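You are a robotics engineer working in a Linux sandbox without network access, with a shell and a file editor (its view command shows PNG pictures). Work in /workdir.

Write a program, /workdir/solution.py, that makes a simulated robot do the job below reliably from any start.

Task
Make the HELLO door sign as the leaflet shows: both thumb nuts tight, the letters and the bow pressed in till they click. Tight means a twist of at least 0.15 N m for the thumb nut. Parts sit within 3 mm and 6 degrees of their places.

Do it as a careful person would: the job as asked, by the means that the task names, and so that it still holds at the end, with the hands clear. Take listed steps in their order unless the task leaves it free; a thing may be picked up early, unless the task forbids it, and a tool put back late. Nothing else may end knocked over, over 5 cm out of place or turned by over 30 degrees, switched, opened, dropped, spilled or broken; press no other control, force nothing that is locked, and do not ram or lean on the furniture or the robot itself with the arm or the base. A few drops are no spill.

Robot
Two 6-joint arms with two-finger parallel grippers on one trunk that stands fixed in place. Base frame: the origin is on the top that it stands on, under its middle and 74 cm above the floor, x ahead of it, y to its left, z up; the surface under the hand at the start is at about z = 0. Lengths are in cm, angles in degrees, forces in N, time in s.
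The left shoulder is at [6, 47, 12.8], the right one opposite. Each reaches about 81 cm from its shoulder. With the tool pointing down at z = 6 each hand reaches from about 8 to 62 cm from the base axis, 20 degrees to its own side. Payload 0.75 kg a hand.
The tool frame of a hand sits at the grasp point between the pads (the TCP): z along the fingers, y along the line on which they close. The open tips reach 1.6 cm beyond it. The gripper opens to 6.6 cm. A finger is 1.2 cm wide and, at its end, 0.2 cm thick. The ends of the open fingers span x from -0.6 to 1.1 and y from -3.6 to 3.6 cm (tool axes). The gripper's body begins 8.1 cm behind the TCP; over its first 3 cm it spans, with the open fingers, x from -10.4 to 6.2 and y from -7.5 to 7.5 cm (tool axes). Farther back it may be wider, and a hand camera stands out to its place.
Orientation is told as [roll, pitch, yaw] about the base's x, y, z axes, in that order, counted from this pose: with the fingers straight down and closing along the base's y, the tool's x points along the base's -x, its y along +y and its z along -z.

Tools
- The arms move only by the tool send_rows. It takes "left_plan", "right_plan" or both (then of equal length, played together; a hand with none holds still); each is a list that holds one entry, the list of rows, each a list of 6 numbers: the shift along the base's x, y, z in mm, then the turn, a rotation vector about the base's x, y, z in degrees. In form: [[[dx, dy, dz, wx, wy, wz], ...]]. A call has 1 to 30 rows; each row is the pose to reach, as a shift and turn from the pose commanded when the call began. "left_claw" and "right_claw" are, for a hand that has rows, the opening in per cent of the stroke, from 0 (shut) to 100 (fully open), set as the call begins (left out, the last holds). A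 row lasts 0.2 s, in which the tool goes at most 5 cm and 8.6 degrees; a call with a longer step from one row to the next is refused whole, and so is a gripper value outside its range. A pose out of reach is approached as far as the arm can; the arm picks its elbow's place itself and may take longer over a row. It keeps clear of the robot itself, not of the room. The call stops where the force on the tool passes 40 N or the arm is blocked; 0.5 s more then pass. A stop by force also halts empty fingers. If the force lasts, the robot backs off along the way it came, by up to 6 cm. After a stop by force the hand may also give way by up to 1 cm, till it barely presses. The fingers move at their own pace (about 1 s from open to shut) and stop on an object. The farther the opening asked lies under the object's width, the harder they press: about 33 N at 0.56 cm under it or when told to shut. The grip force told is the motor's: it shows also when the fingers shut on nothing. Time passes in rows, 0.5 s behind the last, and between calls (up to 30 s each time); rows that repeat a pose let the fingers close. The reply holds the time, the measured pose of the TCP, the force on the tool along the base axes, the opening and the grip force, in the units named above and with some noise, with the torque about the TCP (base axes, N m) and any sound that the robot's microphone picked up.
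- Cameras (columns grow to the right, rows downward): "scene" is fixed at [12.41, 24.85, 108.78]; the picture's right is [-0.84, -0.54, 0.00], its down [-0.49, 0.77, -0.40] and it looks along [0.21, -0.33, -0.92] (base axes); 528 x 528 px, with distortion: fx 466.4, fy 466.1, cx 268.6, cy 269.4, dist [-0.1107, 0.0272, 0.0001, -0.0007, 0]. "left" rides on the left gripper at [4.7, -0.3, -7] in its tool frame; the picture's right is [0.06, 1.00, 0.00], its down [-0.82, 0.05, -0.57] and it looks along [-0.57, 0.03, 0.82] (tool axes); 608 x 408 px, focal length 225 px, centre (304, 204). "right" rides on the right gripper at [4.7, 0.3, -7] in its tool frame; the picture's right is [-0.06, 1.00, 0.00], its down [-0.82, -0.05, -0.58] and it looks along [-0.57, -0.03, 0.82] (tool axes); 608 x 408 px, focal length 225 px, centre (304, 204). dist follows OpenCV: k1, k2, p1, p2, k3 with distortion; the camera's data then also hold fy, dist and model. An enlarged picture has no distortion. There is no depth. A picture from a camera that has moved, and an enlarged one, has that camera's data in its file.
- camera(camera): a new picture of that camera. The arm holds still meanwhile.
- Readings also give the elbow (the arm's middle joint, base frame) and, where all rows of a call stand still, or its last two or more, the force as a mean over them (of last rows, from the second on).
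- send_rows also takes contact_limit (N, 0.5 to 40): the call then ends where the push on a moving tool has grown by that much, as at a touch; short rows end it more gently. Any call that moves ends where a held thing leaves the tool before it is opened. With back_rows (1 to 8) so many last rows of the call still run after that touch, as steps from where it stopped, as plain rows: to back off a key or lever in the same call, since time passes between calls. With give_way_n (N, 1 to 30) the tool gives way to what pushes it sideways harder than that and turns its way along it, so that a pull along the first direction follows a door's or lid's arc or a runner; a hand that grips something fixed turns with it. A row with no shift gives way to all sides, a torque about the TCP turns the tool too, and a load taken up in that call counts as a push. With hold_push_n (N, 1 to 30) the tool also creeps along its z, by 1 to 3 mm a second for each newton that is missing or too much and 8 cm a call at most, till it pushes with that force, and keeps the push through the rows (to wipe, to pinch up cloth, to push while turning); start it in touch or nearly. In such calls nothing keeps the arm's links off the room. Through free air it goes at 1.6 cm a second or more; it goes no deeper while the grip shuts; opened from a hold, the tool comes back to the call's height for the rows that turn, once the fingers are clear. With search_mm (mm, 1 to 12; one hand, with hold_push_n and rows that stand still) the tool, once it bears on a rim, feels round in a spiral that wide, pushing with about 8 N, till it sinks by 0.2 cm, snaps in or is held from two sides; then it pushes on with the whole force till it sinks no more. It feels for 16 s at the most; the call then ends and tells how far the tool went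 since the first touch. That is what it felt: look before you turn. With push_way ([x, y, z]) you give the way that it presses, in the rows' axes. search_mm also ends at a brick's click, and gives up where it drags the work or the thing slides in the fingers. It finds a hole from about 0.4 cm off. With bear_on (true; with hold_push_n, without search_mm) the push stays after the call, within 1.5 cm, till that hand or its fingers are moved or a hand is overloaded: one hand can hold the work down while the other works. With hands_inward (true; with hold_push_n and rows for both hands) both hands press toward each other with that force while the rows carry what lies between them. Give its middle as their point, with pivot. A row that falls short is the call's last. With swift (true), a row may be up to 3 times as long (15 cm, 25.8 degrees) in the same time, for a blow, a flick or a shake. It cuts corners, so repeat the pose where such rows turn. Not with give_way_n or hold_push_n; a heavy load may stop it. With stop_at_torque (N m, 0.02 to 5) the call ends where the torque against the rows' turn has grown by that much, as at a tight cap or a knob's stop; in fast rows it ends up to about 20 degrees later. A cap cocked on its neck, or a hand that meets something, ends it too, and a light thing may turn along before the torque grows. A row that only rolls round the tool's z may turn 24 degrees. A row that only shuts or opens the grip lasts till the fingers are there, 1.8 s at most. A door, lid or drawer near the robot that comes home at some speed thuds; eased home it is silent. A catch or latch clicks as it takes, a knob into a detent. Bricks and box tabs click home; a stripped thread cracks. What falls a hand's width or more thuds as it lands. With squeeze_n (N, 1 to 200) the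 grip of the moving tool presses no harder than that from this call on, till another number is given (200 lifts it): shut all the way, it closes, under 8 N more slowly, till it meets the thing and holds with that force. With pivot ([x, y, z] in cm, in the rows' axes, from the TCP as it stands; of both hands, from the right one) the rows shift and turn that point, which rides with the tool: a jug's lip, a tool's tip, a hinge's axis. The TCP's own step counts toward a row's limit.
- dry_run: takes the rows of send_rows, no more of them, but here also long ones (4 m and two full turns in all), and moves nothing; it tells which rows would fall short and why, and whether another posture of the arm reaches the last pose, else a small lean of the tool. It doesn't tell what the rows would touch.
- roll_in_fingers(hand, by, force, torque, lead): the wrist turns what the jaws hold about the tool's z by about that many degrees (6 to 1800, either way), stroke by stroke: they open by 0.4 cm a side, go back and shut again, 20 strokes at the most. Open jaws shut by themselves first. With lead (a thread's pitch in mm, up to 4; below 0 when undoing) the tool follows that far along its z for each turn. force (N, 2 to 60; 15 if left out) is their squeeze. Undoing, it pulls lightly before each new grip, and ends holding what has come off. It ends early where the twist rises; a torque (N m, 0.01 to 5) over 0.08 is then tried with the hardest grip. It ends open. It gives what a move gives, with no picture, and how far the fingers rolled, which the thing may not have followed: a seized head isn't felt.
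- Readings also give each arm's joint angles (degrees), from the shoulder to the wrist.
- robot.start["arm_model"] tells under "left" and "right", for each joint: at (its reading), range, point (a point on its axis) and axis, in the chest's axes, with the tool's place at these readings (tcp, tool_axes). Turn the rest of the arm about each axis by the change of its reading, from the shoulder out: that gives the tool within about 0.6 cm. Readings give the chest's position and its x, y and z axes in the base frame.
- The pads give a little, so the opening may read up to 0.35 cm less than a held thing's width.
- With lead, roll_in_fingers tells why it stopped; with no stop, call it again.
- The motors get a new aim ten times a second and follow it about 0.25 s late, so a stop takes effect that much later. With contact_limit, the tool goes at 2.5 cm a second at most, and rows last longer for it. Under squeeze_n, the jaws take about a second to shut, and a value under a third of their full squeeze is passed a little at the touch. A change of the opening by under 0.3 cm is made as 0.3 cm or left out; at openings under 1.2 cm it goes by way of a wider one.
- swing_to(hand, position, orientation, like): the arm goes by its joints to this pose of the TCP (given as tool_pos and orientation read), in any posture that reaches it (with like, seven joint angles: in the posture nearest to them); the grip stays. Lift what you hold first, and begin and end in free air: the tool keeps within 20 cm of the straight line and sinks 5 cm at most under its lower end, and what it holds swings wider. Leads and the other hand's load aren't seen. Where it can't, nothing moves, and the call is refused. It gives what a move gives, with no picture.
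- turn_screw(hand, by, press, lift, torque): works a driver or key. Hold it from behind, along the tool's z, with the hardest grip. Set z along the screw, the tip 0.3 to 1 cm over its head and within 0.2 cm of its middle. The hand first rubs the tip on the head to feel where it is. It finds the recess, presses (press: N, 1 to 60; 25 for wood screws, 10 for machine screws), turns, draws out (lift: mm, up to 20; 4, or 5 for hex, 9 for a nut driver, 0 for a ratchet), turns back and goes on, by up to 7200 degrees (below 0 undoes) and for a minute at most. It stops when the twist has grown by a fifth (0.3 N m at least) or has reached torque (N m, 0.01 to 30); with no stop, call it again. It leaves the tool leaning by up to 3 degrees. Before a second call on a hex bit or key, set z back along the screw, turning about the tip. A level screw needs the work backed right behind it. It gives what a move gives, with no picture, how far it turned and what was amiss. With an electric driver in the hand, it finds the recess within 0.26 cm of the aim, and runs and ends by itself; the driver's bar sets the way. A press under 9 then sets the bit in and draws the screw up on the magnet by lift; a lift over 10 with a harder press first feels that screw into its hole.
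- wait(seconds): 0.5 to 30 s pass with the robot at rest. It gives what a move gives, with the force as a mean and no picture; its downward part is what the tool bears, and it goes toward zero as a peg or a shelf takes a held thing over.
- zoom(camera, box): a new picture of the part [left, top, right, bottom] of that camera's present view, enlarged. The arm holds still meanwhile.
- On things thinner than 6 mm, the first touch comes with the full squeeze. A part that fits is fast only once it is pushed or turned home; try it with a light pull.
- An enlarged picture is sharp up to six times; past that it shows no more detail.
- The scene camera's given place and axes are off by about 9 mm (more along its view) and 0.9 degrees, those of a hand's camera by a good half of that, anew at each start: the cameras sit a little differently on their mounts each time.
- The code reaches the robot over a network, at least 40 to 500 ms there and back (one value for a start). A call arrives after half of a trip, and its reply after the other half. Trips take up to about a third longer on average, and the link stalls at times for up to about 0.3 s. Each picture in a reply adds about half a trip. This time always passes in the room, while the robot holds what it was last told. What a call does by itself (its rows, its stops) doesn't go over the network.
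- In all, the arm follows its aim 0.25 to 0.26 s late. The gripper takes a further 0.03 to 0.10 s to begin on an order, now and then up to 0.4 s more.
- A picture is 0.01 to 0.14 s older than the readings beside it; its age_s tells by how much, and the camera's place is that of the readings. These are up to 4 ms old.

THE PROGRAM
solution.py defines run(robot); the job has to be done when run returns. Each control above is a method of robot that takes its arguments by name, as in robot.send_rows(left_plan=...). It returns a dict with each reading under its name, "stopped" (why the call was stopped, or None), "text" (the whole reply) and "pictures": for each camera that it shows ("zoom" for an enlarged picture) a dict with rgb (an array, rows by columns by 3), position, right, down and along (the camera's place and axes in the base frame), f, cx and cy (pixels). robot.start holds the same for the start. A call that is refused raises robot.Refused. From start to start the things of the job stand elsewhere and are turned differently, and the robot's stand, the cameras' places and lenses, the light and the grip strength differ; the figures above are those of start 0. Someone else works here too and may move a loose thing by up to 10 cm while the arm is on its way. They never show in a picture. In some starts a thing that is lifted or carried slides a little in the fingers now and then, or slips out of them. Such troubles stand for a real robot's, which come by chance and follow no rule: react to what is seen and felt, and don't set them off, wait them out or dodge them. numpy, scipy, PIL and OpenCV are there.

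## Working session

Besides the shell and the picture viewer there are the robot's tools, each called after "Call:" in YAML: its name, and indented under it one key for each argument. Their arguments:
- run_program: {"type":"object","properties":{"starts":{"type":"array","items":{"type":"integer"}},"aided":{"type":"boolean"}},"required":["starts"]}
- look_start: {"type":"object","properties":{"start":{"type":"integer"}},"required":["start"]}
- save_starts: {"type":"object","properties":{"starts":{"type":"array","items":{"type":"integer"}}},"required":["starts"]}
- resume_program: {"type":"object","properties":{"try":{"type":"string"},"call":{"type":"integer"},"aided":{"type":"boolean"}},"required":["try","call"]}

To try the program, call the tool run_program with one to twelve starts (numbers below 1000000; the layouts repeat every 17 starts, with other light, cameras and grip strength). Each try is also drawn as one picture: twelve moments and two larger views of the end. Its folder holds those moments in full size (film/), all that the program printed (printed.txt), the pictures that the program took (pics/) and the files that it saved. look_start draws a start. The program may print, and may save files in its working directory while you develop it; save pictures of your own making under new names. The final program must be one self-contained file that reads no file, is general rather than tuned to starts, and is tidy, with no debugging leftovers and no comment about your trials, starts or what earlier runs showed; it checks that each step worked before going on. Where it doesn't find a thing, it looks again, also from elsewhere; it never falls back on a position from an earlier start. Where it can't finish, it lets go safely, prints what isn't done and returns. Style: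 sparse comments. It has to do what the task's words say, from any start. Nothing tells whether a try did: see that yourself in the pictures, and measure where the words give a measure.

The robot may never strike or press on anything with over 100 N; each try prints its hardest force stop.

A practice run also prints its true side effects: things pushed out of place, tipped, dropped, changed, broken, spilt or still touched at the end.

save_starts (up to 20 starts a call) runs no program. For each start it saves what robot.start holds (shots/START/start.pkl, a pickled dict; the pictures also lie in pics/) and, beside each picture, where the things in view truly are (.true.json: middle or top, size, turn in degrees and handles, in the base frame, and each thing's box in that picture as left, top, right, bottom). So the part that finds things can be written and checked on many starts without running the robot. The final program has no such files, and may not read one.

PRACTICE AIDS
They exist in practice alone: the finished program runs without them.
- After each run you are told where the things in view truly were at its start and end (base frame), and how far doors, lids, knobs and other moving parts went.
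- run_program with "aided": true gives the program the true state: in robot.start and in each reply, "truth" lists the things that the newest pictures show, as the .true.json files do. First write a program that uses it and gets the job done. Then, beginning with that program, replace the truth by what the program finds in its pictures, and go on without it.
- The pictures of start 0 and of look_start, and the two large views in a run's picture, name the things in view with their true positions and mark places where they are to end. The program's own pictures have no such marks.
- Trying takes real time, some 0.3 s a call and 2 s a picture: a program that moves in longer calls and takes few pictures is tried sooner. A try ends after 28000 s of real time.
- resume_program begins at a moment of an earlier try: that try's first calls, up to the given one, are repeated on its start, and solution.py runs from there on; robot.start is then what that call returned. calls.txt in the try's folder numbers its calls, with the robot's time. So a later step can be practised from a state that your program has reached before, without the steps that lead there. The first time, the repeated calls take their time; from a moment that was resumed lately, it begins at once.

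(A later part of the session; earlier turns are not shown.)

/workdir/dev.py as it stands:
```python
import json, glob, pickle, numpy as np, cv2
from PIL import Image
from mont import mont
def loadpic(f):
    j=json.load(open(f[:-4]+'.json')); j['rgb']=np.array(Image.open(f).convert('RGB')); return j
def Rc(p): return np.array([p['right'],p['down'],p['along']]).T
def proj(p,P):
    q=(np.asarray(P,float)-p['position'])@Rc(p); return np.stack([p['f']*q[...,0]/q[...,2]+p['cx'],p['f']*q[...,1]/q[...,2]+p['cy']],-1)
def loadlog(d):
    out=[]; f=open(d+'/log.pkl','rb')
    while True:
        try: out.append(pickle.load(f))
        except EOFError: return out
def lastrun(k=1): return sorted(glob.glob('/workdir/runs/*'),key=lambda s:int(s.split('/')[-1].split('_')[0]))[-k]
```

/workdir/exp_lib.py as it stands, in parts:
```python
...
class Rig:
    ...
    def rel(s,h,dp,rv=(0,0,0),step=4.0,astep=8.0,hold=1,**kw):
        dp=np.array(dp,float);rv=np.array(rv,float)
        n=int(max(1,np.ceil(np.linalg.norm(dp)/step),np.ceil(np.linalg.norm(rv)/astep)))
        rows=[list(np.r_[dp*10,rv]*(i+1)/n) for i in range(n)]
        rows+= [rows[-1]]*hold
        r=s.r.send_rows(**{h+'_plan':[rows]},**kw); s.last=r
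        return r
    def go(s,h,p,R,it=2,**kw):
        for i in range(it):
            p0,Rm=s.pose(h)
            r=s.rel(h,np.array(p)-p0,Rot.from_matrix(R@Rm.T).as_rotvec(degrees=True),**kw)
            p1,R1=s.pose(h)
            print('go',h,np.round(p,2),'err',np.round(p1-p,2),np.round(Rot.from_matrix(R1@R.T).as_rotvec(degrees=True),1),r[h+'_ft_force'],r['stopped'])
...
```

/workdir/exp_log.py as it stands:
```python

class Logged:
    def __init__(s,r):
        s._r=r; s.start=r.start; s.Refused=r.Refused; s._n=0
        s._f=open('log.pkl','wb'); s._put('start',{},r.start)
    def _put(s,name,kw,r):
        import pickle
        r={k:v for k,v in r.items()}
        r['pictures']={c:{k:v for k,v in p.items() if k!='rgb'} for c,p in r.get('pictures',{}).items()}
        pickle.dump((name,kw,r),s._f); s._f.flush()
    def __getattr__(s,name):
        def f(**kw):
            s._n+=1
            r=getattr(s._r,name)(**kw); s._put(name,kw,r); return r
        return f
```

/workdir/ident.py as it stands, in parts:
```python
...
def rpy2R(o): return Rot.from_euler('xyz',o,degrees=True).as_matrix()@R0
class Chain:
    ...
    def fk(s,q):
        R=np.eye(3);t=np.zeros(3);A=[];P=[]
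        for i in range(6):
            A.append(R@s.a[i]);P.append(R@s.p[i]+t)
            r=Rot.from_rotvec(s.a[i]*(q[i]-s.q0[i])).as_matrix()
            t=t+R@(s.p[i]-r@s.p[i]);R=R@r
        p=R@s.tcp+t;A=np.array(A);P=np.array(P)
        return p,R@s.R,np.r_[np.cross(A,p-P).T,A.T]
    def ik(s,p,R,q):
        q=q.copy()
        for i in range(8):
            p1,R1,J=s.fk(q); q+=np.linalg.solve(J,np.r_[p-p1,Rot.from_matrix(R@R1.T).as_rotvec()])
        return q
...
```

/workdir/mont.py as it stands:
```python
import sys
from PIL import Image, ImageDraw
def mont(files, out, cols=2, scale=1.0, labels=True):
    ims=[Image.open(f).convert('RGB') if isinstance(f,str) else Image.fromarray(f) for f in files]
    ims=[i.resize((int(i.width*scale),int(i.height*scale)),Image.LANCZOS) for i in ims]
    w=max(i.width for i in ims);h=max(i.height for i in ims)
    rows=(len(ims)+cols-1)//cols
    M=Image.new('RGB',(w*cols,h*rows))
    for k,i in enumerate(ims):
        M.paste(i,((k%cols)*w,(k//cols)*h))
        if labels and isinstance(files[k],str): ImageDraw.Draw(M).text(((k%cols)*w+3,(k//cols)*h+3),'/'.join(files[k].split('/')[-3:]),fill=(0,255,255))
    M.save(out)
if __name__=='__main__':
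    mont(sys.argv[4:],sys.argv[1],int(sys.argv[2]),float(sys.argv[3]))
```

```bash
cd /workdir
python3 - <<'E'
from ident import *
np.set_printoptions(precision=2,suppress=True,linewidth=200)
for d in ('runs/005_start0','runs/005_start1','runs/005_start2'):
    L=loadlog(d); st=L[0][2]; ch=Chain(st,'right')
    X=[];Y=[];S=[];D=[]
    cp,cR=np.array(st['right_tool_pos']),rpy2R(st['right_orientation']); seg=0; qp=None
    for n,kw,r in L[1:]:
        if n!='send_rows' or 'right_plan' not in kw: continue
        bad='out of reach' in r['text']
        q=np.radians(r['right_joint angles'])[[0,1,3,4,5,6]]
        p,R,J=ch.fk(q); pm,Rm=np.array(r['right_tool_pos']),rpy2R(r['right_orientation'])
        row=np.array(kw['right_plan'][0][-1]); cp=cp+row[:3]/10; cR=Rot.from_rotvec(row[3:],degrees=True).as_matrix()@cR
        if bad: break
        qm=ch.ik(pm,Rm,q); qc=ch.ik(cp,cR,q)
        F=np.array(r.get('right_mean force',r['right_ft_force']))
        X.append(np.degrees(qc-qm));Y.append(np.r_[J[:3].T@F/100,J[3:].T@r['right_wrist_torque']]);D.append(np.degrees(qm-qp) if qp is not None else qm*0); qp=qm
    X=np.array(X);Y=np.array(Y);D=np.array(D)
    print(d,len(X))
    if d[-1]=='0':
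        for i in range(0,44): print(i,X[i],D[i],Y[i][:3])
        for j in range(6):
            m=abs(D[:,j])>0.3
            print(j,'fwd',X[m&(D[:,j]>0),j].mean().round(2),X[m&(D[:,j]>0),j].std().round(2),'back',X[m&(D[:,j]<0),j].mean().round(2),X[m&(D[:,j]<0),j].std().round(2))
        for j in (0,1,2,9,10,11):
            A=np.c_[X,np.ones(len(X))]; c=np.linalg.lstsq(A,Y[:,j],rcond=None)[0]; print(j,c*57.3,np.std(A@c-Y[:,j]).round(3))
E
```

```text
runs/005_start0 85
0 [ 0.36  0.23 -0.17  0.06  0.33 -0.15] [ 0.  0.  0. -0.  0.  0.] [ 0.07 -1.36 -0.76]
1 [-0.08  0.75 -1.32  0.1   0.53 -0.12] [17.32 14.55 -5.15  0.15 -8.6  16.27] [-0.21  0.6   3.28]
2 [-0.14  0.73 -1.22  0.14  0.53 -0.19] [ 0.06  0.01 -0.1  -0.04 -0.    0.07] [-0.17  0.4   2.75]
3 [-0.07  0.69 -1.16  0.05  0.55 -0.08] [-0.07  0.04 -0.06  0.1  -0.02 -0.11] [-0.16  0.11  1.96]
4 [-0.33  0.39 -0.85  0.24  0.47 -0.42] [ 0.27  0.3  -0.31 -0.19  0.09  0.34] [-0.04  0.05  1.65]
5 [-0.3   0.39 -0.87  0.19  0.62 -0.37] [-0.03 -0.    0.02  0.05 -0.15 -0.05] [ 0.09 -0.56 -0.01]
6 [-0.24  0.33 -0.76  0.05  0.52 -0.26] [-0.06  0.06 -0.11  0.14  0.1  -0.11] [0.19 0.55 2.36]
7 [-0.27  0.27 -0.66  0.14  0.43 -0.42] [ 0.03  0.05 -0.1  -0.1   0.09  0.16] [-0.01  0.41  1.77]
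8 [ 0.42  0.22 -0.96 -0.8  -0.03  0.48] [-19.23   9.37 -14.43   9.16  -0.23 -96.06] [0.4  1.48 4.07]
9 [ 0.52 -1.49 -0.63 -0.87 -0.31  0.95] [ 1.25 -0.   -1.29 -2.98  1.54  2.4 ] [0.1  2.21 2.62]
10 [ 0.44 -1.83 -0.15 -0.53 -0.67  0.74] [-0.02 -0.02 -0.14  0.06  0.12  0.87] [-0.21  1.32  0.47]
11 [ 0.47 -2.46  0.74 -0.92 -0.71  0.76] [ 1.35 -1.74  0.2  -2.72  1.2   0.8 ] [-0.37  0.58 -2.38]
12 [ 0.39 -2.23  0.81 -1.38 -0.8   0.69] [-0.   -0.04  0.33 -0.59  0.04 -0.86] [ 0.06  0.   -3.08]
13 [ 0.33 -1.91  0.43 -1.17 -0.74  0.93] [-0.01 -0.07  0.16 -0.17 -0.23  0.03] [ 0.12 -0.79 -3.43]
14 [ 0.46 -2.18  0.24 -0.91 -0.34  0.7 ] [ 0.3  -0.3   0.96 -0.58 -0.52  1.23] [-0.38 -0.33 -3.45]
15 [ 0.31 -0.07 -0.52 -0.74 -0.36 -0.15] [ 13.19   4.25 -13.24   1.85  16.88 -21.3 ] [0.35 1.5  3.99]
16 [ 0.23 -2.15  0.29 -0.77 -0.75  0.38] [ 1.16  0.03  3.43 -1.19 -2.04  0.52] [-0.37 -0.83 -3.54]
17 [ 0.38 -1.54 -0.39 -1.01 -0.5   0.4 ] [ 0.69  0.04 -0.43 -0.04  0.46  0.72] [-0.09  2.02  2.52]
18 [ 0.39 -1.63 -0.06 -0.86 -0.51  0.58] [ 0.66 -0.1   0.09 -0.93  0.45  0.62] [-0.02  0.84 -0.23]
19 [ 0.1  -1.24  0.1  -0.63 -0.98  0.  ] [-0.96  0.04 -1.01  0.17  0.97 -0.35] [0.22 1.95 3.03]
20 [ 0.49 -2.43  0.15 -0.71 -0.9   0.55] [ 0.05 -0.94  0.1   1.59 -0.73  1.06] [-0.32 -0.01 -2.62]
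21 [ 0.7  -2.2  -0.52 -1.18 -0.44  0.56] [ 0.27 -0.01 -0.61 -0.34  1.14  0.35] [0.02 2.42 1.74]
22 [-0.31 -1.61 -0.26  0.25  0.44  0.07] [ -4.04 -13.21  25.58  -2.   -17.02 117.51] [ 0.4  -0.49 -3.32]
23 [-0.24 -1.49 -1.21  0.44  0.42 -0.25] [-0.28 -0.17 -0.46  0.31 -0.02 -0.28] [-0.02  1.92  1.19]
24 [-0.28 -0.19 -1.12  0.43  0.58 -0.3 ] [-0.93 -0.12 -2.1   0.13  0.95 -0.05] [0.19 1.52 2.78]
25 [-0.13  0.57 -1.05  0.26  0.49 -0.13] [-2.53  1.01 -7.03  0.29  4.5  -4.39] [0.1  1.08 3.53]
26 [-0.2   0.44 -1.09  0.13  0.59 -0.45] [-1.11  0.   -0.55  1.01  1.76 -0.62] [0.32 1.36 3.66]
27 [-0.04  0.35 -0.79  0.1  -0.07  0.17] [ 0.28  0.75 -0.24  0.05 -0.2   0.07] [-0.1   0.51  2.87]
28 [-0.02 -1.63 -0.13 -0.02 -0.01  0.01] [ 0.76 -1.84  2.6  -0.02 -2.34  2.62] [-0.29 -0.47 -3.59]
29 [-0.45  0.8  -1.55  0.36  0.65 -0.19] [ -0.86  13.1  -22.65 -12.    17.06  23.86] [-0.51  1.63  4.04]
30 [-0.25 -0.89 -1.06  0.47  0.44 -0.19] [ 1.12  0.04 -0.6   0.03  2.57  1.17] [-0.38  1.8   2.05]
31 [-0.27 -0.55 -0.63  0.2   0.07 -0.31] [ 0.45 -0.07 -0.64 -0.33  0.39  0.28] [-0.43  1.91  3.12]
32 [-0.35  0.19 -1.25  0.43  0.22 -0.15] [-2.47  0.01 -0.28  0.79 -0.28 -4.44] [-0.28  0.81  2.45]
33 [-0.42  0.68 -1.55  0.67  0.58 -0.37] [-1.23  0.21 -1.24  0.76  0.   -1.21] [-0.22  1.27  3.56]
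34 [-0.18  0.65 -1.58  0.53  0.61  0.02] [ 0.01  1.19 -2.92  1.32  1.31  0.33] [-0.55  1.71  4.08]
35 [-0.4   0.67 -1.56  0.44  0.69 -0.18] [-0.32  2.31 -4.74  0.5   3.66 -0.15] [-0.01  1.76  4.08]
36 [ 0.11 -1.55 -0.73 -0.11  0.49 -0.43] [  8.76  -3.22  21.8    5.34 -14.94 -54.4 ] [ 0.09 -0.86 -3.93]
37 [ 0.05 -1.46 -0.9  -0.31  0.22  0.27] [-0.33 -0.01 -0.11  0.45  0.06 -0.47] [ 0.21  0.97 -0.48]
38 [-0.01  0.34 -1.08 -0.16  0.51  0.01] [-1.12 -0.02 -2.13  1.5   0.35 -1.87] [0.12 0.91 2.87]
39 [ 0.22 -1.76 -0.7  -0.48  0.63  0.31] [ 1.33 -0.46  4.4  -0.18 -3.58  0.47] [-0.32 -0.47 -3.67]
40 [ 0.2  -1.17 -1.51 -0.5   0.99  0.41] [ 0.06 -0.09  0.07 -0.36 -0.33  0.11] [-0.04  0.08 -1.97]
41 [-0.15 -0.87 -2.1  -0.33  1.29 -0.12] [-0.65 -0.06 -1.91  2.87  3.04 -3.19] [0.25 2.1  2.07]
42 [-0.3  -1.61 -0.94 -0.41  0.75 -0.1 ] [-1.68 -1.06  3.76 -1.24 -2.27 -0.43] [-0.06 -0.41 -3.69]
43 [ 0.1  -2.14  0.17 -0.27 -0.85 -0.2 ] [-12.29  -4.44   3.51   1.6   -0.49 -95.48] [-0.03  1.42 -0.66]
0 fwd 0.06 0.35 back -0.13 0.23
1 fwd 0.44 0.57 back -1.9 0.38
2 fwd -0.26 0.82 back -1.01 0.87
3 fwd 0.02 0.51 back -0.37 0.61
4 fwd -0.12 0.84 back 0.04 0.76
5 fwd 0.27 0.44 back -0.03 0.32
0 [  6.78   0.26   3.19  -8.7   -0.98 -14.53  -0.67] 0.307
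1 [  21.83   -2.06 -111.04    6.17 -114.94  -10.92  -35.87] 0.853
2 [   9.73  101.35 -177.91   -9.16 -243.33  -37.93   -7.73] 1.519
9 [-5.68 -0.19  1.32 -2.62  1.47  1.73  0.41] 0.056
10 [-0.57 -2.86 10.03  5.79 14.11  5.53  3.78] 0.193
11 [-0.45 -0.01  0.02 -1.24  0.06 -0.93 -0.32] 0.026
runs/005_start1 8
runs/005_start2 8
```

```bash
cd /workdir; sed -i "s/            print('go',h.*/            pass/" exp_lib.py; cat exp_lib.py exp_log.py > solution.py; cat >> solution.py <<'E'
def run(robot):
    robot=Logged(robot)
    g=Rig(robot)
    g.go('right',[38,-15,9],rpy2R([0,0,0]),it=1)
    for k in range(8): robot.wait(seconds=1.0)
    for k in range(14): g.rel('right',[0,0,0],hold=2)
    for k in range(4): robot.wait(seconds=1.0)
    for k in range(6): g.rel('right',[0,0,0],hold=20)
    for k in range(6): robot.send_rows(right_plan=[[[0,0,0,0,0,0]]*3],contact_limit=30)
    for ax in range(6):
        for sg in (1,-1,-1,1):
            for k in range(6):
                v=np.zeros(6); v[ax]=sg*(0.3 if ax<3 else 0.6)
                g.rel('right',v[:3],v[3:],hold=2)
E
```

```text
(no output)
```

Call:
run_program:
  starts: [0]

```text
start 0: the program ran to its end; ended at 269 s after 183 calls; force stops 0; side effects: none; picture: runs/006_start0/film.png
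truly, at the start (base frame, cm): sign plank middle [50.5, 20.5, 1.5], turned -90.0 degrees; leaf spray middle [37.3, 24.5, 1.7], turned -52.0 degrees; thumb nut middle [40.2, -47.6, 2.0], turned 76.0 degrees; thumb nut middle [20.9, -35.0, 2.0], turned 80.0 degrees; h-shaped letter middle [55.4, -34.4, 1.8], turned 94.0 degrees; e-shaped letter middle [46.3, -49.0, 1.8], turned -136.0 degrees; l-shaped letter middle [59.0, -41.6, 0.9], turned -36.0 degrees; l-shaped letter middle [28.0, -45.6, 1.8], turned 47.0 degrees; o-shaped letter middle [50.2, -42.2, 1.8], turned 53.0 degrees; yellow bow middle [18.3, 12.4, 1.7], turned -173.0 degrees; door round middle [38.4, -9.0, 2.5], turned -90.0 degrees; sign board middle [38.0, -9.0, 1.4], turned -90.0 degrees
truly, at the end (base frame, cm): sign plank middle [50.5, 20.5, 1.5], turned -90.0 degrees; leaf spray middle [37.3, 24.5, 1.7], turned -52.0 degrees; thumb nut middle [40.2, -47.6, 2.0], turned 76.0 degrees; thumb nut middle [20.9, -35.0, 2.0], turned 80.0 degrees; h-shaped letter middle [55.4, -34.4, 1.8], turned 94.0 degrees; e-shaped letter middle [46.3, -49.0, 1.8], turned -136.0 degrees; l-shaped letter middle [59.0, -41.6, 0.9], turned -36.0 degrees; l-shaped letter middle [28.0, -45.6, 1.8], turned 47.0 degrees; o-shaped letter middle [50.2, -42.2, 1.8], turned 53.0 degrees; yellow bow middle [18.3, 12.4, 1.7], turned -173.0 degrees; door round middle [38.4, -9.0, 2.5], turned -90.0 degrees; sign board middle [38.0, -9.0, 1.4], turned -90.0 degrees; door sign leaflet middle [67.9, -8.0, 13.3], turned -92.0 degrees
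```

```bash
cd /workdir; python3 - <<'E'
from ident import *
np.set_printoptions(precision=2,suppress=True,linewidth=200)
L=loadlog(lastrun())
for n,kw,r in L[1:40]:
    print(n[:4],r['time'],r['right_tool_pos'],r['right_orientation'],r.get('right_mean force'),r['right_wrist_torque'])
E
```

```text
send 2.5 [37.64, -15.52, 8.87] [-0.4, 0.1, -0.1] None [-0.16, 0.23, -0.02]
wait 4.2 [37.71, -15.45, 8.83] [-0.4, 0.0, -0.1] [-6.56, -7.18, -0.11] [0.01, 0.07, -0.01]
wait 5.8 [37.71, -15.35, 8.84] [-0.4, 0.0, -0.1] [-6.82, -7.4, -1.41] [0.15, -0.06, 0.0]
wait 7.6 [37.73, -15.32, 8.85] [-0.3, -0.1, -0.1] [-5.95, -6.75, -0.98] [0.06, -0.04, -0.03]
wait 9.3 [37.76, -15.31, 8.89] [-0.3, -0.1, 0.0] [-5.18, -5.5, -0.65] [0.09, -0.03, 0.03]
wait 11.0 [37.77, -15.29, 8.89] [-0.3, -0.1, 0.0] [-4.29, -4.87, -0.29] [0.12, -0.05, -0.04]
wait 12.7 [37.78, -15.27, 8.89] [-0.3, -0.1, 0.0] [-3.81, -4.37, -0.2] [0.06, 0.01, -0.01]
wait 14.4 [37.79, -15.26, 8.89] [-0.3, -0.1, 0.0] [-3.54, -3.76, 0.04] [0.06, -0.01, 0.01]
wait 16.1 [37.78, -15.23, 8.88] [-0.3, -0.1, 0.0] [-3.04, -3.63, 0.33] [0.09, -0.01, 0.04]
send 17.4 [37.79, -15.22, 8.87] [-0.3, -0.1, 0.0] [-2.67, -3.33, 0.25] [0.03, 0.0, -0.01]
send 18.8 [37.79, -15.21, 8.87] [-0.3, -0.1, 0.0] [-2.41, -2.89, 0.38] [0.08, -0.01, 0.03]
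send 20.1 [37.79, -15.21, 8.86] [-0.3, -0.1, 0.0] [-2.17, -2.64, 0.64] [0.01, -0.02, 0.02]
send 21.4 [37.79, -15.2, 8.85] [-0.3, -0.1, 0.0] [-2.28, -2.59, 0.19] [0.06, 0.0, 0.07]
send 22.7 [37.79, -15.2, 8.85] [-0.3, -0.1, 0.0] [-1.92, -2.41, 0.8] [0.03, 0.0, 0.0]
send 24.0 [37.79, -15.2, 8.84] [-0.3, -0.1, 0.0] [-2.07, -2.03, 0.27] [0.05, 0.02, 0.01]
send 25.4 [37.79, -15.19, 8.83] [-0.3, -0.1, 0.0] [-1.71, -2.05, 0.53] [0.06, -0.01, 0.01]
send 26.7 [37.79, -15.19, 8.82] [-0.4, -0.1, 0.0] [-1.92, -1.98, 0.4] [0.0, 0.02, 0.03]
send 28.0 [37.79, -15.19, 8.82] [-0.4, -0.1, 0.0] [-1.41, -1.93, 0.37] [0.05, 0.01, 0.01]
send 29.3 [37.79, -15.19, 8.81] [-0.4, -0.1, 0.0] [-1.55, -1.73, 0.48] [0.05, 0.01, 0.01]
send 30.6 [37.79, -15.19, 8.8] [-0.4, -0.1, 0.0] [-1.54, -1.69, 0.69] [0.04, 0.0, 0.0]
send 31.9 [37.79, -15.19, 8.79] [-0.4, -0.1, 0.0] [-1.52, -1.52, 0.3] [0.02, -0.02, 0.0]
send 33.2 [37.79, -15.18, 8.79] [-0.4, -0.1, 0.0] [-1.22, -1.44, 0.72] [0.03, -0.03, 0.02]
send 34.5 [37.79, -15.18, 8.78] [-0.4, -0.1, 0.0] [-1.39, -1.31, 0.62] [0.05, 0.04, 0.0]
wait 36.2 [37.78, -15.18, 8.77] [-0.4, 0.0, 0.0] [-1.25, -1.34, 0.48] [0.0, 0.0, 0.01]
wait 38.0 [37.78, -15.18, 8.76] [-0.4, 0.0, 0.0] [-0.92, -1.15, 0.46] [0.01, -0.01, 0.03]
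wait 39.6 [37.78, -15.18, 8.75] [-0.4, 0.0, 0.0] [-1.15, -1.11, 0.57] [0.03, -0.01, 0.01]
wait 41.4 [37.78, -15.18, 8.74] [-0.4, 0.0, 0.0] [-0.79, -1.14, 0.51] [0.03, 0.0, 0.01]
send 46.3 [37.78, -15.18, 8.72] [-0.5, 0.0, 0.0] [-0.77, -1.1, 0.46] [0.03, -0.02, 0.01]
send 51.2 [37.8, -15.17, 8.69] [-0.5, 0.0, 0.0] [-0.85, -0.86, 0.43] [0.0, 0.01, 0.01]
send 56.1 [37.79, -15.17, 8.67] [-0.5, 0.0, 0.0] [-0.63, -0.56, 0.33] [0.02, 0.0, -0.02]
send 61.0 [37.79, -15.18, 8.66] [-0.5, 0.0, 0.0] [-0.7, -0.64, 0.37] [0.0, -0.03, 0.01]
send 65.9 [37.79, -15.18, 8.64] [-0.6, 0.1, 0.0] [-0.41, -0.59, 0.39] [0.01, -0.01, -0.01]
send 70.8 [37.76, -15.18, 8.62] [-0.6, 0.1, 0.0] [-0.5, -0.5, 0.11] [-0.01, -0.04, 0.02]
send 72.1 [37.76, -15.18, 8.61] [-0.6, 0.1, 0.0] [-0.32, -0.47, 0.39] [-0.02, -0.01, 0.03]
send 73.4 [37.76, -15.18, 8.61] [-0.6, 0.1, 0.0] [-0.33, -0.81, 0.17] [-0.02, -0.02, -0.02]
send 74.7 [37.76, -15.18, 8.61] [-0.6, 0.1, 0.0] [-0.53, -0.63, 0.21] [0.02, 0.02, 0.01]
send 76.0 [37.76, -15.18, 8.6] [-0.6, 0.1, 0.0] [-0.41, -0.5, 0.14] [0.04, 0.03, 0.02]
send 77.4 [37.76, -15.18, 8.6] [-0.6, 0.1, 0.0] [-0.41, -0.23, 0.23] [-0.01, 0.01, 0.02]
send 78.7 [37.76, -15.18, 8.6] [-0.6, 0.1, 0.0] [-0.14, -0.46, 0.18] [-0.01, -0.03, 0.03]
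```

```bash
cd /workdir; python3 - <<'E'
from ident import *
np.set_printoptions(precision=2,suppress=True,linewidth=200)
L=loadlog(lastrun()); st=L[0][2]; ch=Chain(st,'right')
cp,cR=np.array(st['right_tool_pos']),rpy2R(st['right_orientation']); qp=None
X=[];Y=[];D=[];C=[];Q=[]
for i,(n,kw,r) in enumerate(L[1:]):
    q=np.radians(r['right_joint angles'])[[0,1,3,4,5,6]]
    p,R,J=ch.fk(q); pm,Rm=np.array(r['right_tool_pos']),rpy2R(r['right_orientation'])
    if n=='send_rows':
        row=np.array(kw['right_plan'][0][-1]); cp=cp+row[:3]/10; cR=Rot.from_rotvec(row[3:],degrees=True).as_matrix()@cR
    if i==38: cp,cR=pm,Rm
    qm=ch.ik(pm,Rm,q); qc=ch.ik(cp,cR,q)
    if i>38:
        F=np.array(r.get('right_mean force',r['right_ft_force']))
        X.append(np.degrees(qc-qm));D.append(np.degrees(qm-qp));Y.append(np.r_[F,r['right_wrist_torque']]); C.append(np.degrees(qc-qcp))
    qp=qm;qcp=qc
X,Y,D,C=map(np.array,(X,Y,D,C))
for i in list(range(0,24,1))+list(range(48,72,2)): print(i,'slack',X[i],'dq',D[i],Y[i][:3])
for j in range(6):
    m=abs(D[:,j])>0.15
    print(j,'fwd',X[m&(D[:,j]>0),j].mean().round(2),X[m&(D[:,j]>0),j].std().round(2),'back',X[m&(D[:,j]<0),j].mean().round(2),X[m&(D[:,j]<0),j].std().round(2))
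for j in range(6):
    A=np.c_[X,np.ones(len(X))]; c=np.linalg.lstsq(A,Y[:,j],rcond=None)[0]; print(j,c,np.std(A@c-Y[:,j]).round(3))
Jm=J.copy();Jm[:3]/=100
print(Jm)
kp=np.array([80,80,80,10,10,10])/57.3
print(-np.linalg.inv(Jm.T)*kp); print(-np.linalg.pinv(Jm[:3].T)*kp)
E
```

```text
0 slack [-0.11  0.34 -0.19 -0.    0.12 -0.21] dq [-0.16  0.04 -0.43 -0.    0.11 -0.06] [-7.6  -7.12 -1.78]
1 slack [-0.08  0.54 -0.37 -0.    0.26 -0.28] dq [-0.29  0.2  -0.44 -0.    0.1  -0.2 ] [-8.22 -7.44 -1.64]
2 slack [-0.06  0.59 -0.37 -0.    0.2  -0.26] dq [-0.28  0.34 -0.64  0.    0.3  -0.29] [-8.15 -7.71 -1.68]
3 slack [-0.07  0.57 -0.47 -0.01  0.32 -0.27] dq [-0.25  0.43 -0.54 -0.    0.11 -0.25] [-8.53 -7.58 -1.6 ]
4 slack [-0.2   0.56 -0.37 -0.01  0.24 -0.4 ] dq [-0.13  0.41 -0.74  0.    0.33 -0.13] [-8.61 -7.38 -1.96]
5 slack [-0.13  0.58 -0.47 -0.01  0.32 -0.33] dq [-0.32  0.38 -0.56 -0.    0.17 -0.32] [-8.71 -7.76 -2.04]
6 slack [ 0.12  0.15  0.23 -0.01  0.05 -0.07] dq [ 0.    0.03 -0.04  0.    0.02  0.  ] [-0.6 -0.3  0.6]
7 slack [ 0.18 -0.29  0.31  0.   -0.16  0.08] dq [ 0.2   0.03  0.57 -0.01 -0.04  0.1 ] [4.63 4.29 2.58]
8 slack [ 0.16 -0.64  0.28  0.01 -0.07  0.06] dq [ 0.29 -0.05  0.67 -0.   -0.33  0.29] [6.2  5.68 2.03]
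9 slack [ 0.1  -1.06  0.35  0.   -0.14 -0.  ] dq [ 0.32  0.03  0.56  0.   -0.17  0.32] [7.08 6.09 0.28]
10 slack [ 0.12 -1.34  0.3   0.   -0.09  0.03] dq [ 0.24 -0.12  0.68  0.   -0.28  0.23] [ 8.18  8.03 -0.08]
11 slack [ 0.15 -1.79  0.62 -0.   -0.25  0.07] dq [ 0.24  0.06  0.29  0.01 -0.07  0.23] [ 8.82  8.26 -0.14]
12 slack [ 0.12 -1.79  0.38 -0.01 -0.01  0.04] dq [ 0.3  -0.39  0.85  0.01 -0.46  0.3 ] [ 9.43  8.21 -1.01]
13 slack [ 0.05 -1.66  0.2   0.05 -0.03 -0.06] dq [ 0.35 -0.51  0.79 -0.06 -0.2   0.37] [ 9.09  8.79 -0.53]
14 slack [ 0.08 -1.56  0.12 -0.03  0.03  0.  ] dq [ 0.24 -0.47  0.68  0.08 -0.28  0.22] [ 9.03  8.41 -0.52]
15 slack [ 0.07 -1.64  0.28  0.04  0.02 -0.04] dq [ 0.3  -0.29  0.42 -0.07 -0.2   0.32] [ 8.93  8.75 -0.47]
16 slack [ 0.04 -1.44 -0.14  0.03  0.23 -0.07] dq [ 0.31 -0.58  1.01  0.01 -0.43  0.31] [ 8.72  8.98 -0.11]
17 slack [ 0.08 -1.37 -0.12  0.03  0.14 -0.03] dq [ 0.25 -0.44  0.56  0.01 -0.12  0.24] [ 9.01  8.82 -0.36]
18 slack [-0.16 -1.   -0.59  0.03  0.25 -0.26] dq [-0.05  0.   -0.1  -0.    0.1  -0.05] [-1.67 -1.05 -4.38]
19 slack [-0.21 -0.66 -0.77  0.04  0.36 -0.42] dq [-0.23  0.03 -0.41 -0.01  0.09 -0.13] [-3.28 -2.83 -3.84]
20 slack [-0.14 -0.26 -0.63  0.06  0.25 -0.36] dq [-0.35 -0.03 -0.72 -0.02  0.32 -0.34] [-4.61 -3.8  -3.54]
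21 slack [-0.05  0.14 -0.49 -0.    0.21 -0.25] dq [-0.37 -0.03 -0.74  0.06  0.27 -0.39] [-6.23 -5.67 -2.79]
22 slack [-0.17  0.54 -0.65  0.08  0.32 -0.4 ] dq [-0.15 -0.02 -0.44 -0.08  0.11 -0.12] [-7.27 -6.84 -1.84]
23 slack [-0.13  0.78 -0.59  0.    0.23 -0.33] dq [-0.31  0.15 -0.68  0.07  0.32 -0.34] [-7.95 -7.92 -2.  ]
48 slack [ 0.05  0.36 -0.63  0.    0.41  0.05] dq [ 0.06  0.05 -0.3   0.    0.53  0.06] [-6.78 -7.48 -1.84]
50 slack [ 0.01  0.07 -0.83  0.07  0.41 -0.01] dq [ 0.05 -0.04 -0.05 -0.07  0.45  0.07] [-5.44 -5.19 -3.38]
52 slack [ 0.05 -0.32 -0.44 -0.    0.2   0.06] dq [ 0.01 -0.01 -0.37  0.    0.52  0.  ] [-4.32 -4.16 -3.2 ]
54 slack [ 0.05 -0.3  -0.03 -0.   -0.23 -0.04] dq [-0.   -0.03 -0.01  0.   -0.1   0.1 ] [-0.79 -0.97 -0.71]
56 slack [ 0.04  0.01  0.43  0.   -0.29  0.04] dq [ 0.02  0.    0.23 -0.   -0.38  0.02] [3.58 3.37 2.98]
58 slack [ 0.04  0.37  0.38  0.   -0.19  0.04] dq [ 0.   -0.02  0.23 -0.   -0.49  0.  ] [2.09 2.37 3.41]
60 slack [ 0.06  0.67  0.26  0.   -0.23  0.06] dq [-0.01 -0.02  0.52 -0.   -0.5  -0.01] [1.05 1.15 3.89]
62 slack [ 0.04  0.61  0.4   0.   -0.17  0.05] dq [ 0.02  0.34  0.22 -0.   -0.57  0.02] [1.55 1.07 4.14]
64 slack [ 0.02  0.72  0.38  0.   -0.25  0.02] dq [ 0.03  0.34  0.15 -0.   -0.49  0.03] [1.69 1.48 4.22]
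66 slack [ 0.02  0.54 -0.05  0.    0.22  0.02] dq [ 0.01  0.05 -0.01  0.    0.11  0.01] [-2.43 -2.91  0.74]
68 slack [-0.    0.12 -0.32  0.    0.34 -0.  ] dq [ 0.   -0.03  0.    0.    0.17 -0.  ] [-5.77 -6.19 -1.96]
70 slack [-0.01 -0.3  -0.09 -0.    0.11 -0.01] dq [-0.03  0.04 -0.37  0.    0.61 -0.03] [-5.36 -5.87 -2.46]
0 fwd 0.1 0.06 back -0.13 0.07
1 fwd 0.64 0.08 back -1.58 0.1
2 fwd 0.36 0.19 back -0.49 0.19
3 fwd 0.2 0.17 back 0.01 0.15
4 fwd 0.33 0.15 back -0.13 0.16
5 fwd 0.05 0.14 back -0.28 0.13
0 [ 3.53 -3.9   9.57  1.05  2.66  2.08 -0.77] 1.955
1 [ 0.25 -3.9   9.44  0.36  2.34  2.05 -0.84] 1.959
2 [1.8  1.55 5.56 0.7  0.72 0.67 0.11] 0.857
3 [-0.06  0.04 -0.18 -0.11  0.2  -0.06 -0.  ] 0.089
4 [ 0.3  -0.04  0.18  0.03 -0.21  0.02  0.  ] 0.083
5 [0.03 0.   0.02 0.06 0.02 0.06 0.01] 0.024
[[-0.32 -0.03 -0.21 -0.13 -0.14 -0.  ]
 [ 0.32 -0.03 -0.21  0.13 -0.14 -0.  ]
 [ 0.   -0.45 -0.28 -0.    0.    0.  ]
 [ 0.   -0.71 -0.71  0.66 -0.71  0.  ]
 [ 0.    0.7   0.7   0.67  0.7  -0.01]
 [ 1.    0.    0.   -0.33 -0.01 -1.  ]]
[[ 2.2  -3.13  4.98  0.   -0.23  0.28]
 [-2.17 -3.16  5.04 -0.   -0.24 -0.27]
 [-0.    1.54  2.47 -0.   -0.5   0.  ]
 [ 0.43  0.63 -1.   -0.13  0.17  0.09]
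 [ 0.44 -0.62  1.   -0.13 -0.17  0.1 ]
 [-0.    0.01 -0.01  0.    0.    0.17]]
[[ 1.87 -1.29  2.07  0.1   0.27  0.  ]
 [-1.85 -1.29  2.08 -0.1   0.27  0.  ]
 [-0.    2.89  0.33  0.   -0.14 -0.  ]]
```

```bash
cd /workdir; python3 - <<'E'
from ident import *
np.set_printoptions(precision=2,suppress=True,linewidth=200)
for d in ('runs/006_start0','runs/005_start0','runs/005_start1','runs/005_start2'):
  L=loadlog(d); st=L[0][2]; ch=Chain(st,'right'); qp=None
  D=[];T1=[];T2=[];T3=[]
  for i,(n,kw,r) in enumerate(L[1:]):
    if n!='send_rows' or 'right_plan' not in kw: continue
    q=np.radians(r['right_joint angles'])[[0,1,3,4,5,6]]
    p,R,J=ch.fk(q); pm,Rm=np.array(r['right_tool_pos']),rpy2R(r['right_orientation'])
    qm=ch.ik(pm,Rm,q)
    if qp is not None and 'right_mean force' in r:
        F=np.array(r['right_mean force']); T=np.array(r['right_wrist_torque'])
        Jw=J[:3]+np.cross(J[3:].T,-20*R[:,2]).T
        D.append(np.degrees(qm-qp)); T1.append(Jw.T@F/100+J[3:].T@T); T2.append(Jw.T@F/100); T3.append(J[3:].T@T)
    qp=qm
  D=np.array(D)
  print(d)
  for nm,T in (('both',T1),('F',T2),('T',T3)):
    T=np.array(T); s=''
    for j in range(6):
        a=T[D[:,j]>0.2,j];b=T[D[:,j]<-0.2,j]
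        s+=f' | {a.mean():5.2f}({a.std():.2f}) {b.mean():5.2f}({b.std():.2f})'
    print(nm.ljust(4),s)
E
```

```text
runs/006_start0
both  | -0.20(0.10)  0.17(0.09) | -1.23(0.13)  2.30(0.10) | -0.98(0.09)  1.27(0.17) | -0.06(0.02)  0.04(0.03) | -0.24(0.04)  0.23(0.08) | -0.02(0.03)  0.02(0.02)
F     | -0.22(0.10)  0.18(0.09) | -1.08(0.22)  2.06(0.11) | -1.22(0.09)  1.51(0.20) | -0.00(0.00)  0.00(0.00) | -0.00(0.00)  0.00(0.00) |  0.00(0.00)  0.00(0.00)
T     |  0.02(0.03) -0.01(0.03) | -0.15(0.19)  0.24(0.04) |  0.24(0.03) -0.24(0.04) | -0.06(0.02)  0.04(0.03) | -0.24(0.04)  0.23(0.07) | -0.02(0.03)  0.02(0.02)
runs/005_start0
both  | -0.14(0.10)  0.13(0.09) | -1.07(0.57)  1.85(1.32) | -0.54(0.45)  1.02(0.47) | -0.06(0.02)  0.06(0.03) | -0.19(0.12)  0.20(0.11) | -0.02(0.02)  0.02(0.02)
F     | -0.15(0.11)  0.14(0.10) | -0.97(0.55)  1.73(1.17) | -0.68(0.50)  1.15(0.52) | -0.00(0.00) -0.00(0.00) | -0.00(0.00)  0.00(0.00) | -0.00(0.00) -0.00(0.00)
T     |  0.01(0.04) -0.01(0.03) | -0.10(0.20)  0.12(0.20) |  0.14(0.17) -0.13(0.18) | -0.06(0.02)  0.06(0.03) | -0.19(0.12)  0.20(0.11) | -0.02(0.02)  0.02(0.02)
runs/005_start1
both  | -0.22(0.10)  0.17(0.09) | -0.92(1.14)  2.23(0.30) | -0.45(0.63)  0.89(0.53) | -0.06(0.04)  0.05(0.04) | -0.21(0.12)  0.15(0.12) | -0.01(0.03)  0.01(0.03)
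F     | -0.22(0.10)  0.18(0.07) | -0.73(1.01)  2.13(0.27) | -0.59(0.67)  1.06(0.47) | -0.00(0.00) -0.00(0.00) | -0.00(0.00)  0.00(0.00) | -0.00(0.00) -0.00(0.00)
T     | -0.00(0.03) -0.01(0.04) | -0.18(0.28)  0.10(0.17) |  0.14(0.12) -0.17(0.17) | -0.06(0.04)  0.05(0.04) | -0.21(0.12)  0.15(0.12) | -0.01(0.03)  0.01(0.03)
runs/005_start2
both  | -0.16(0.10)  0.17(0.08) | -1.25(0.17)  2.35(0.28) | -0.61(0.37)  0.77(0.52) | -0.07(0.03)  0.06(0.03) | -0.22(0.06)  0.21(0.07) | -0.01(0.03)  0.01(0.03)
F     | -0.17(0.09)  0.18(0.08) | -1.20(0.21)  2.20(0.26) | -0.80(0.39)  0.96(0.54) | -0.00(0.00)  0.00(0.00) | -0.00(0.00)  0.00(0.00) |  0.00(0.00) -0.00(0.00)
T     |  0.01(0.02) -0.01(0.03) | -0.05(0.22)  0.15(0.18) |  0.18(0.12) -0.20(0.12) | -0.07(0.03)  0.06(0.03) | -0.22(0.06)  0.21(0.07) | -0.01(0.03)  0.01(0.03)
```

```bash
cd /workdir
python3 - <<'E'
from dev import *
p=loadpic('runs/002_start0/pics/005_zoom.png')
s=30
X,Y=np.meshgrid(np.arange(-18,18,1/s),np.arange(18,-18,-1/s))
P=np.stack([38+Y,-9-X,0*X+2.0],-1)
uv=proj(p,P).astype(np.float32)
o=cv2.remap(p['rgb'],uv[...,0],uv[...,1],cv2.INTER_CUBIC)
Image.fromarray(o).save('v/a.png')
E
```

```text
(no output)
```

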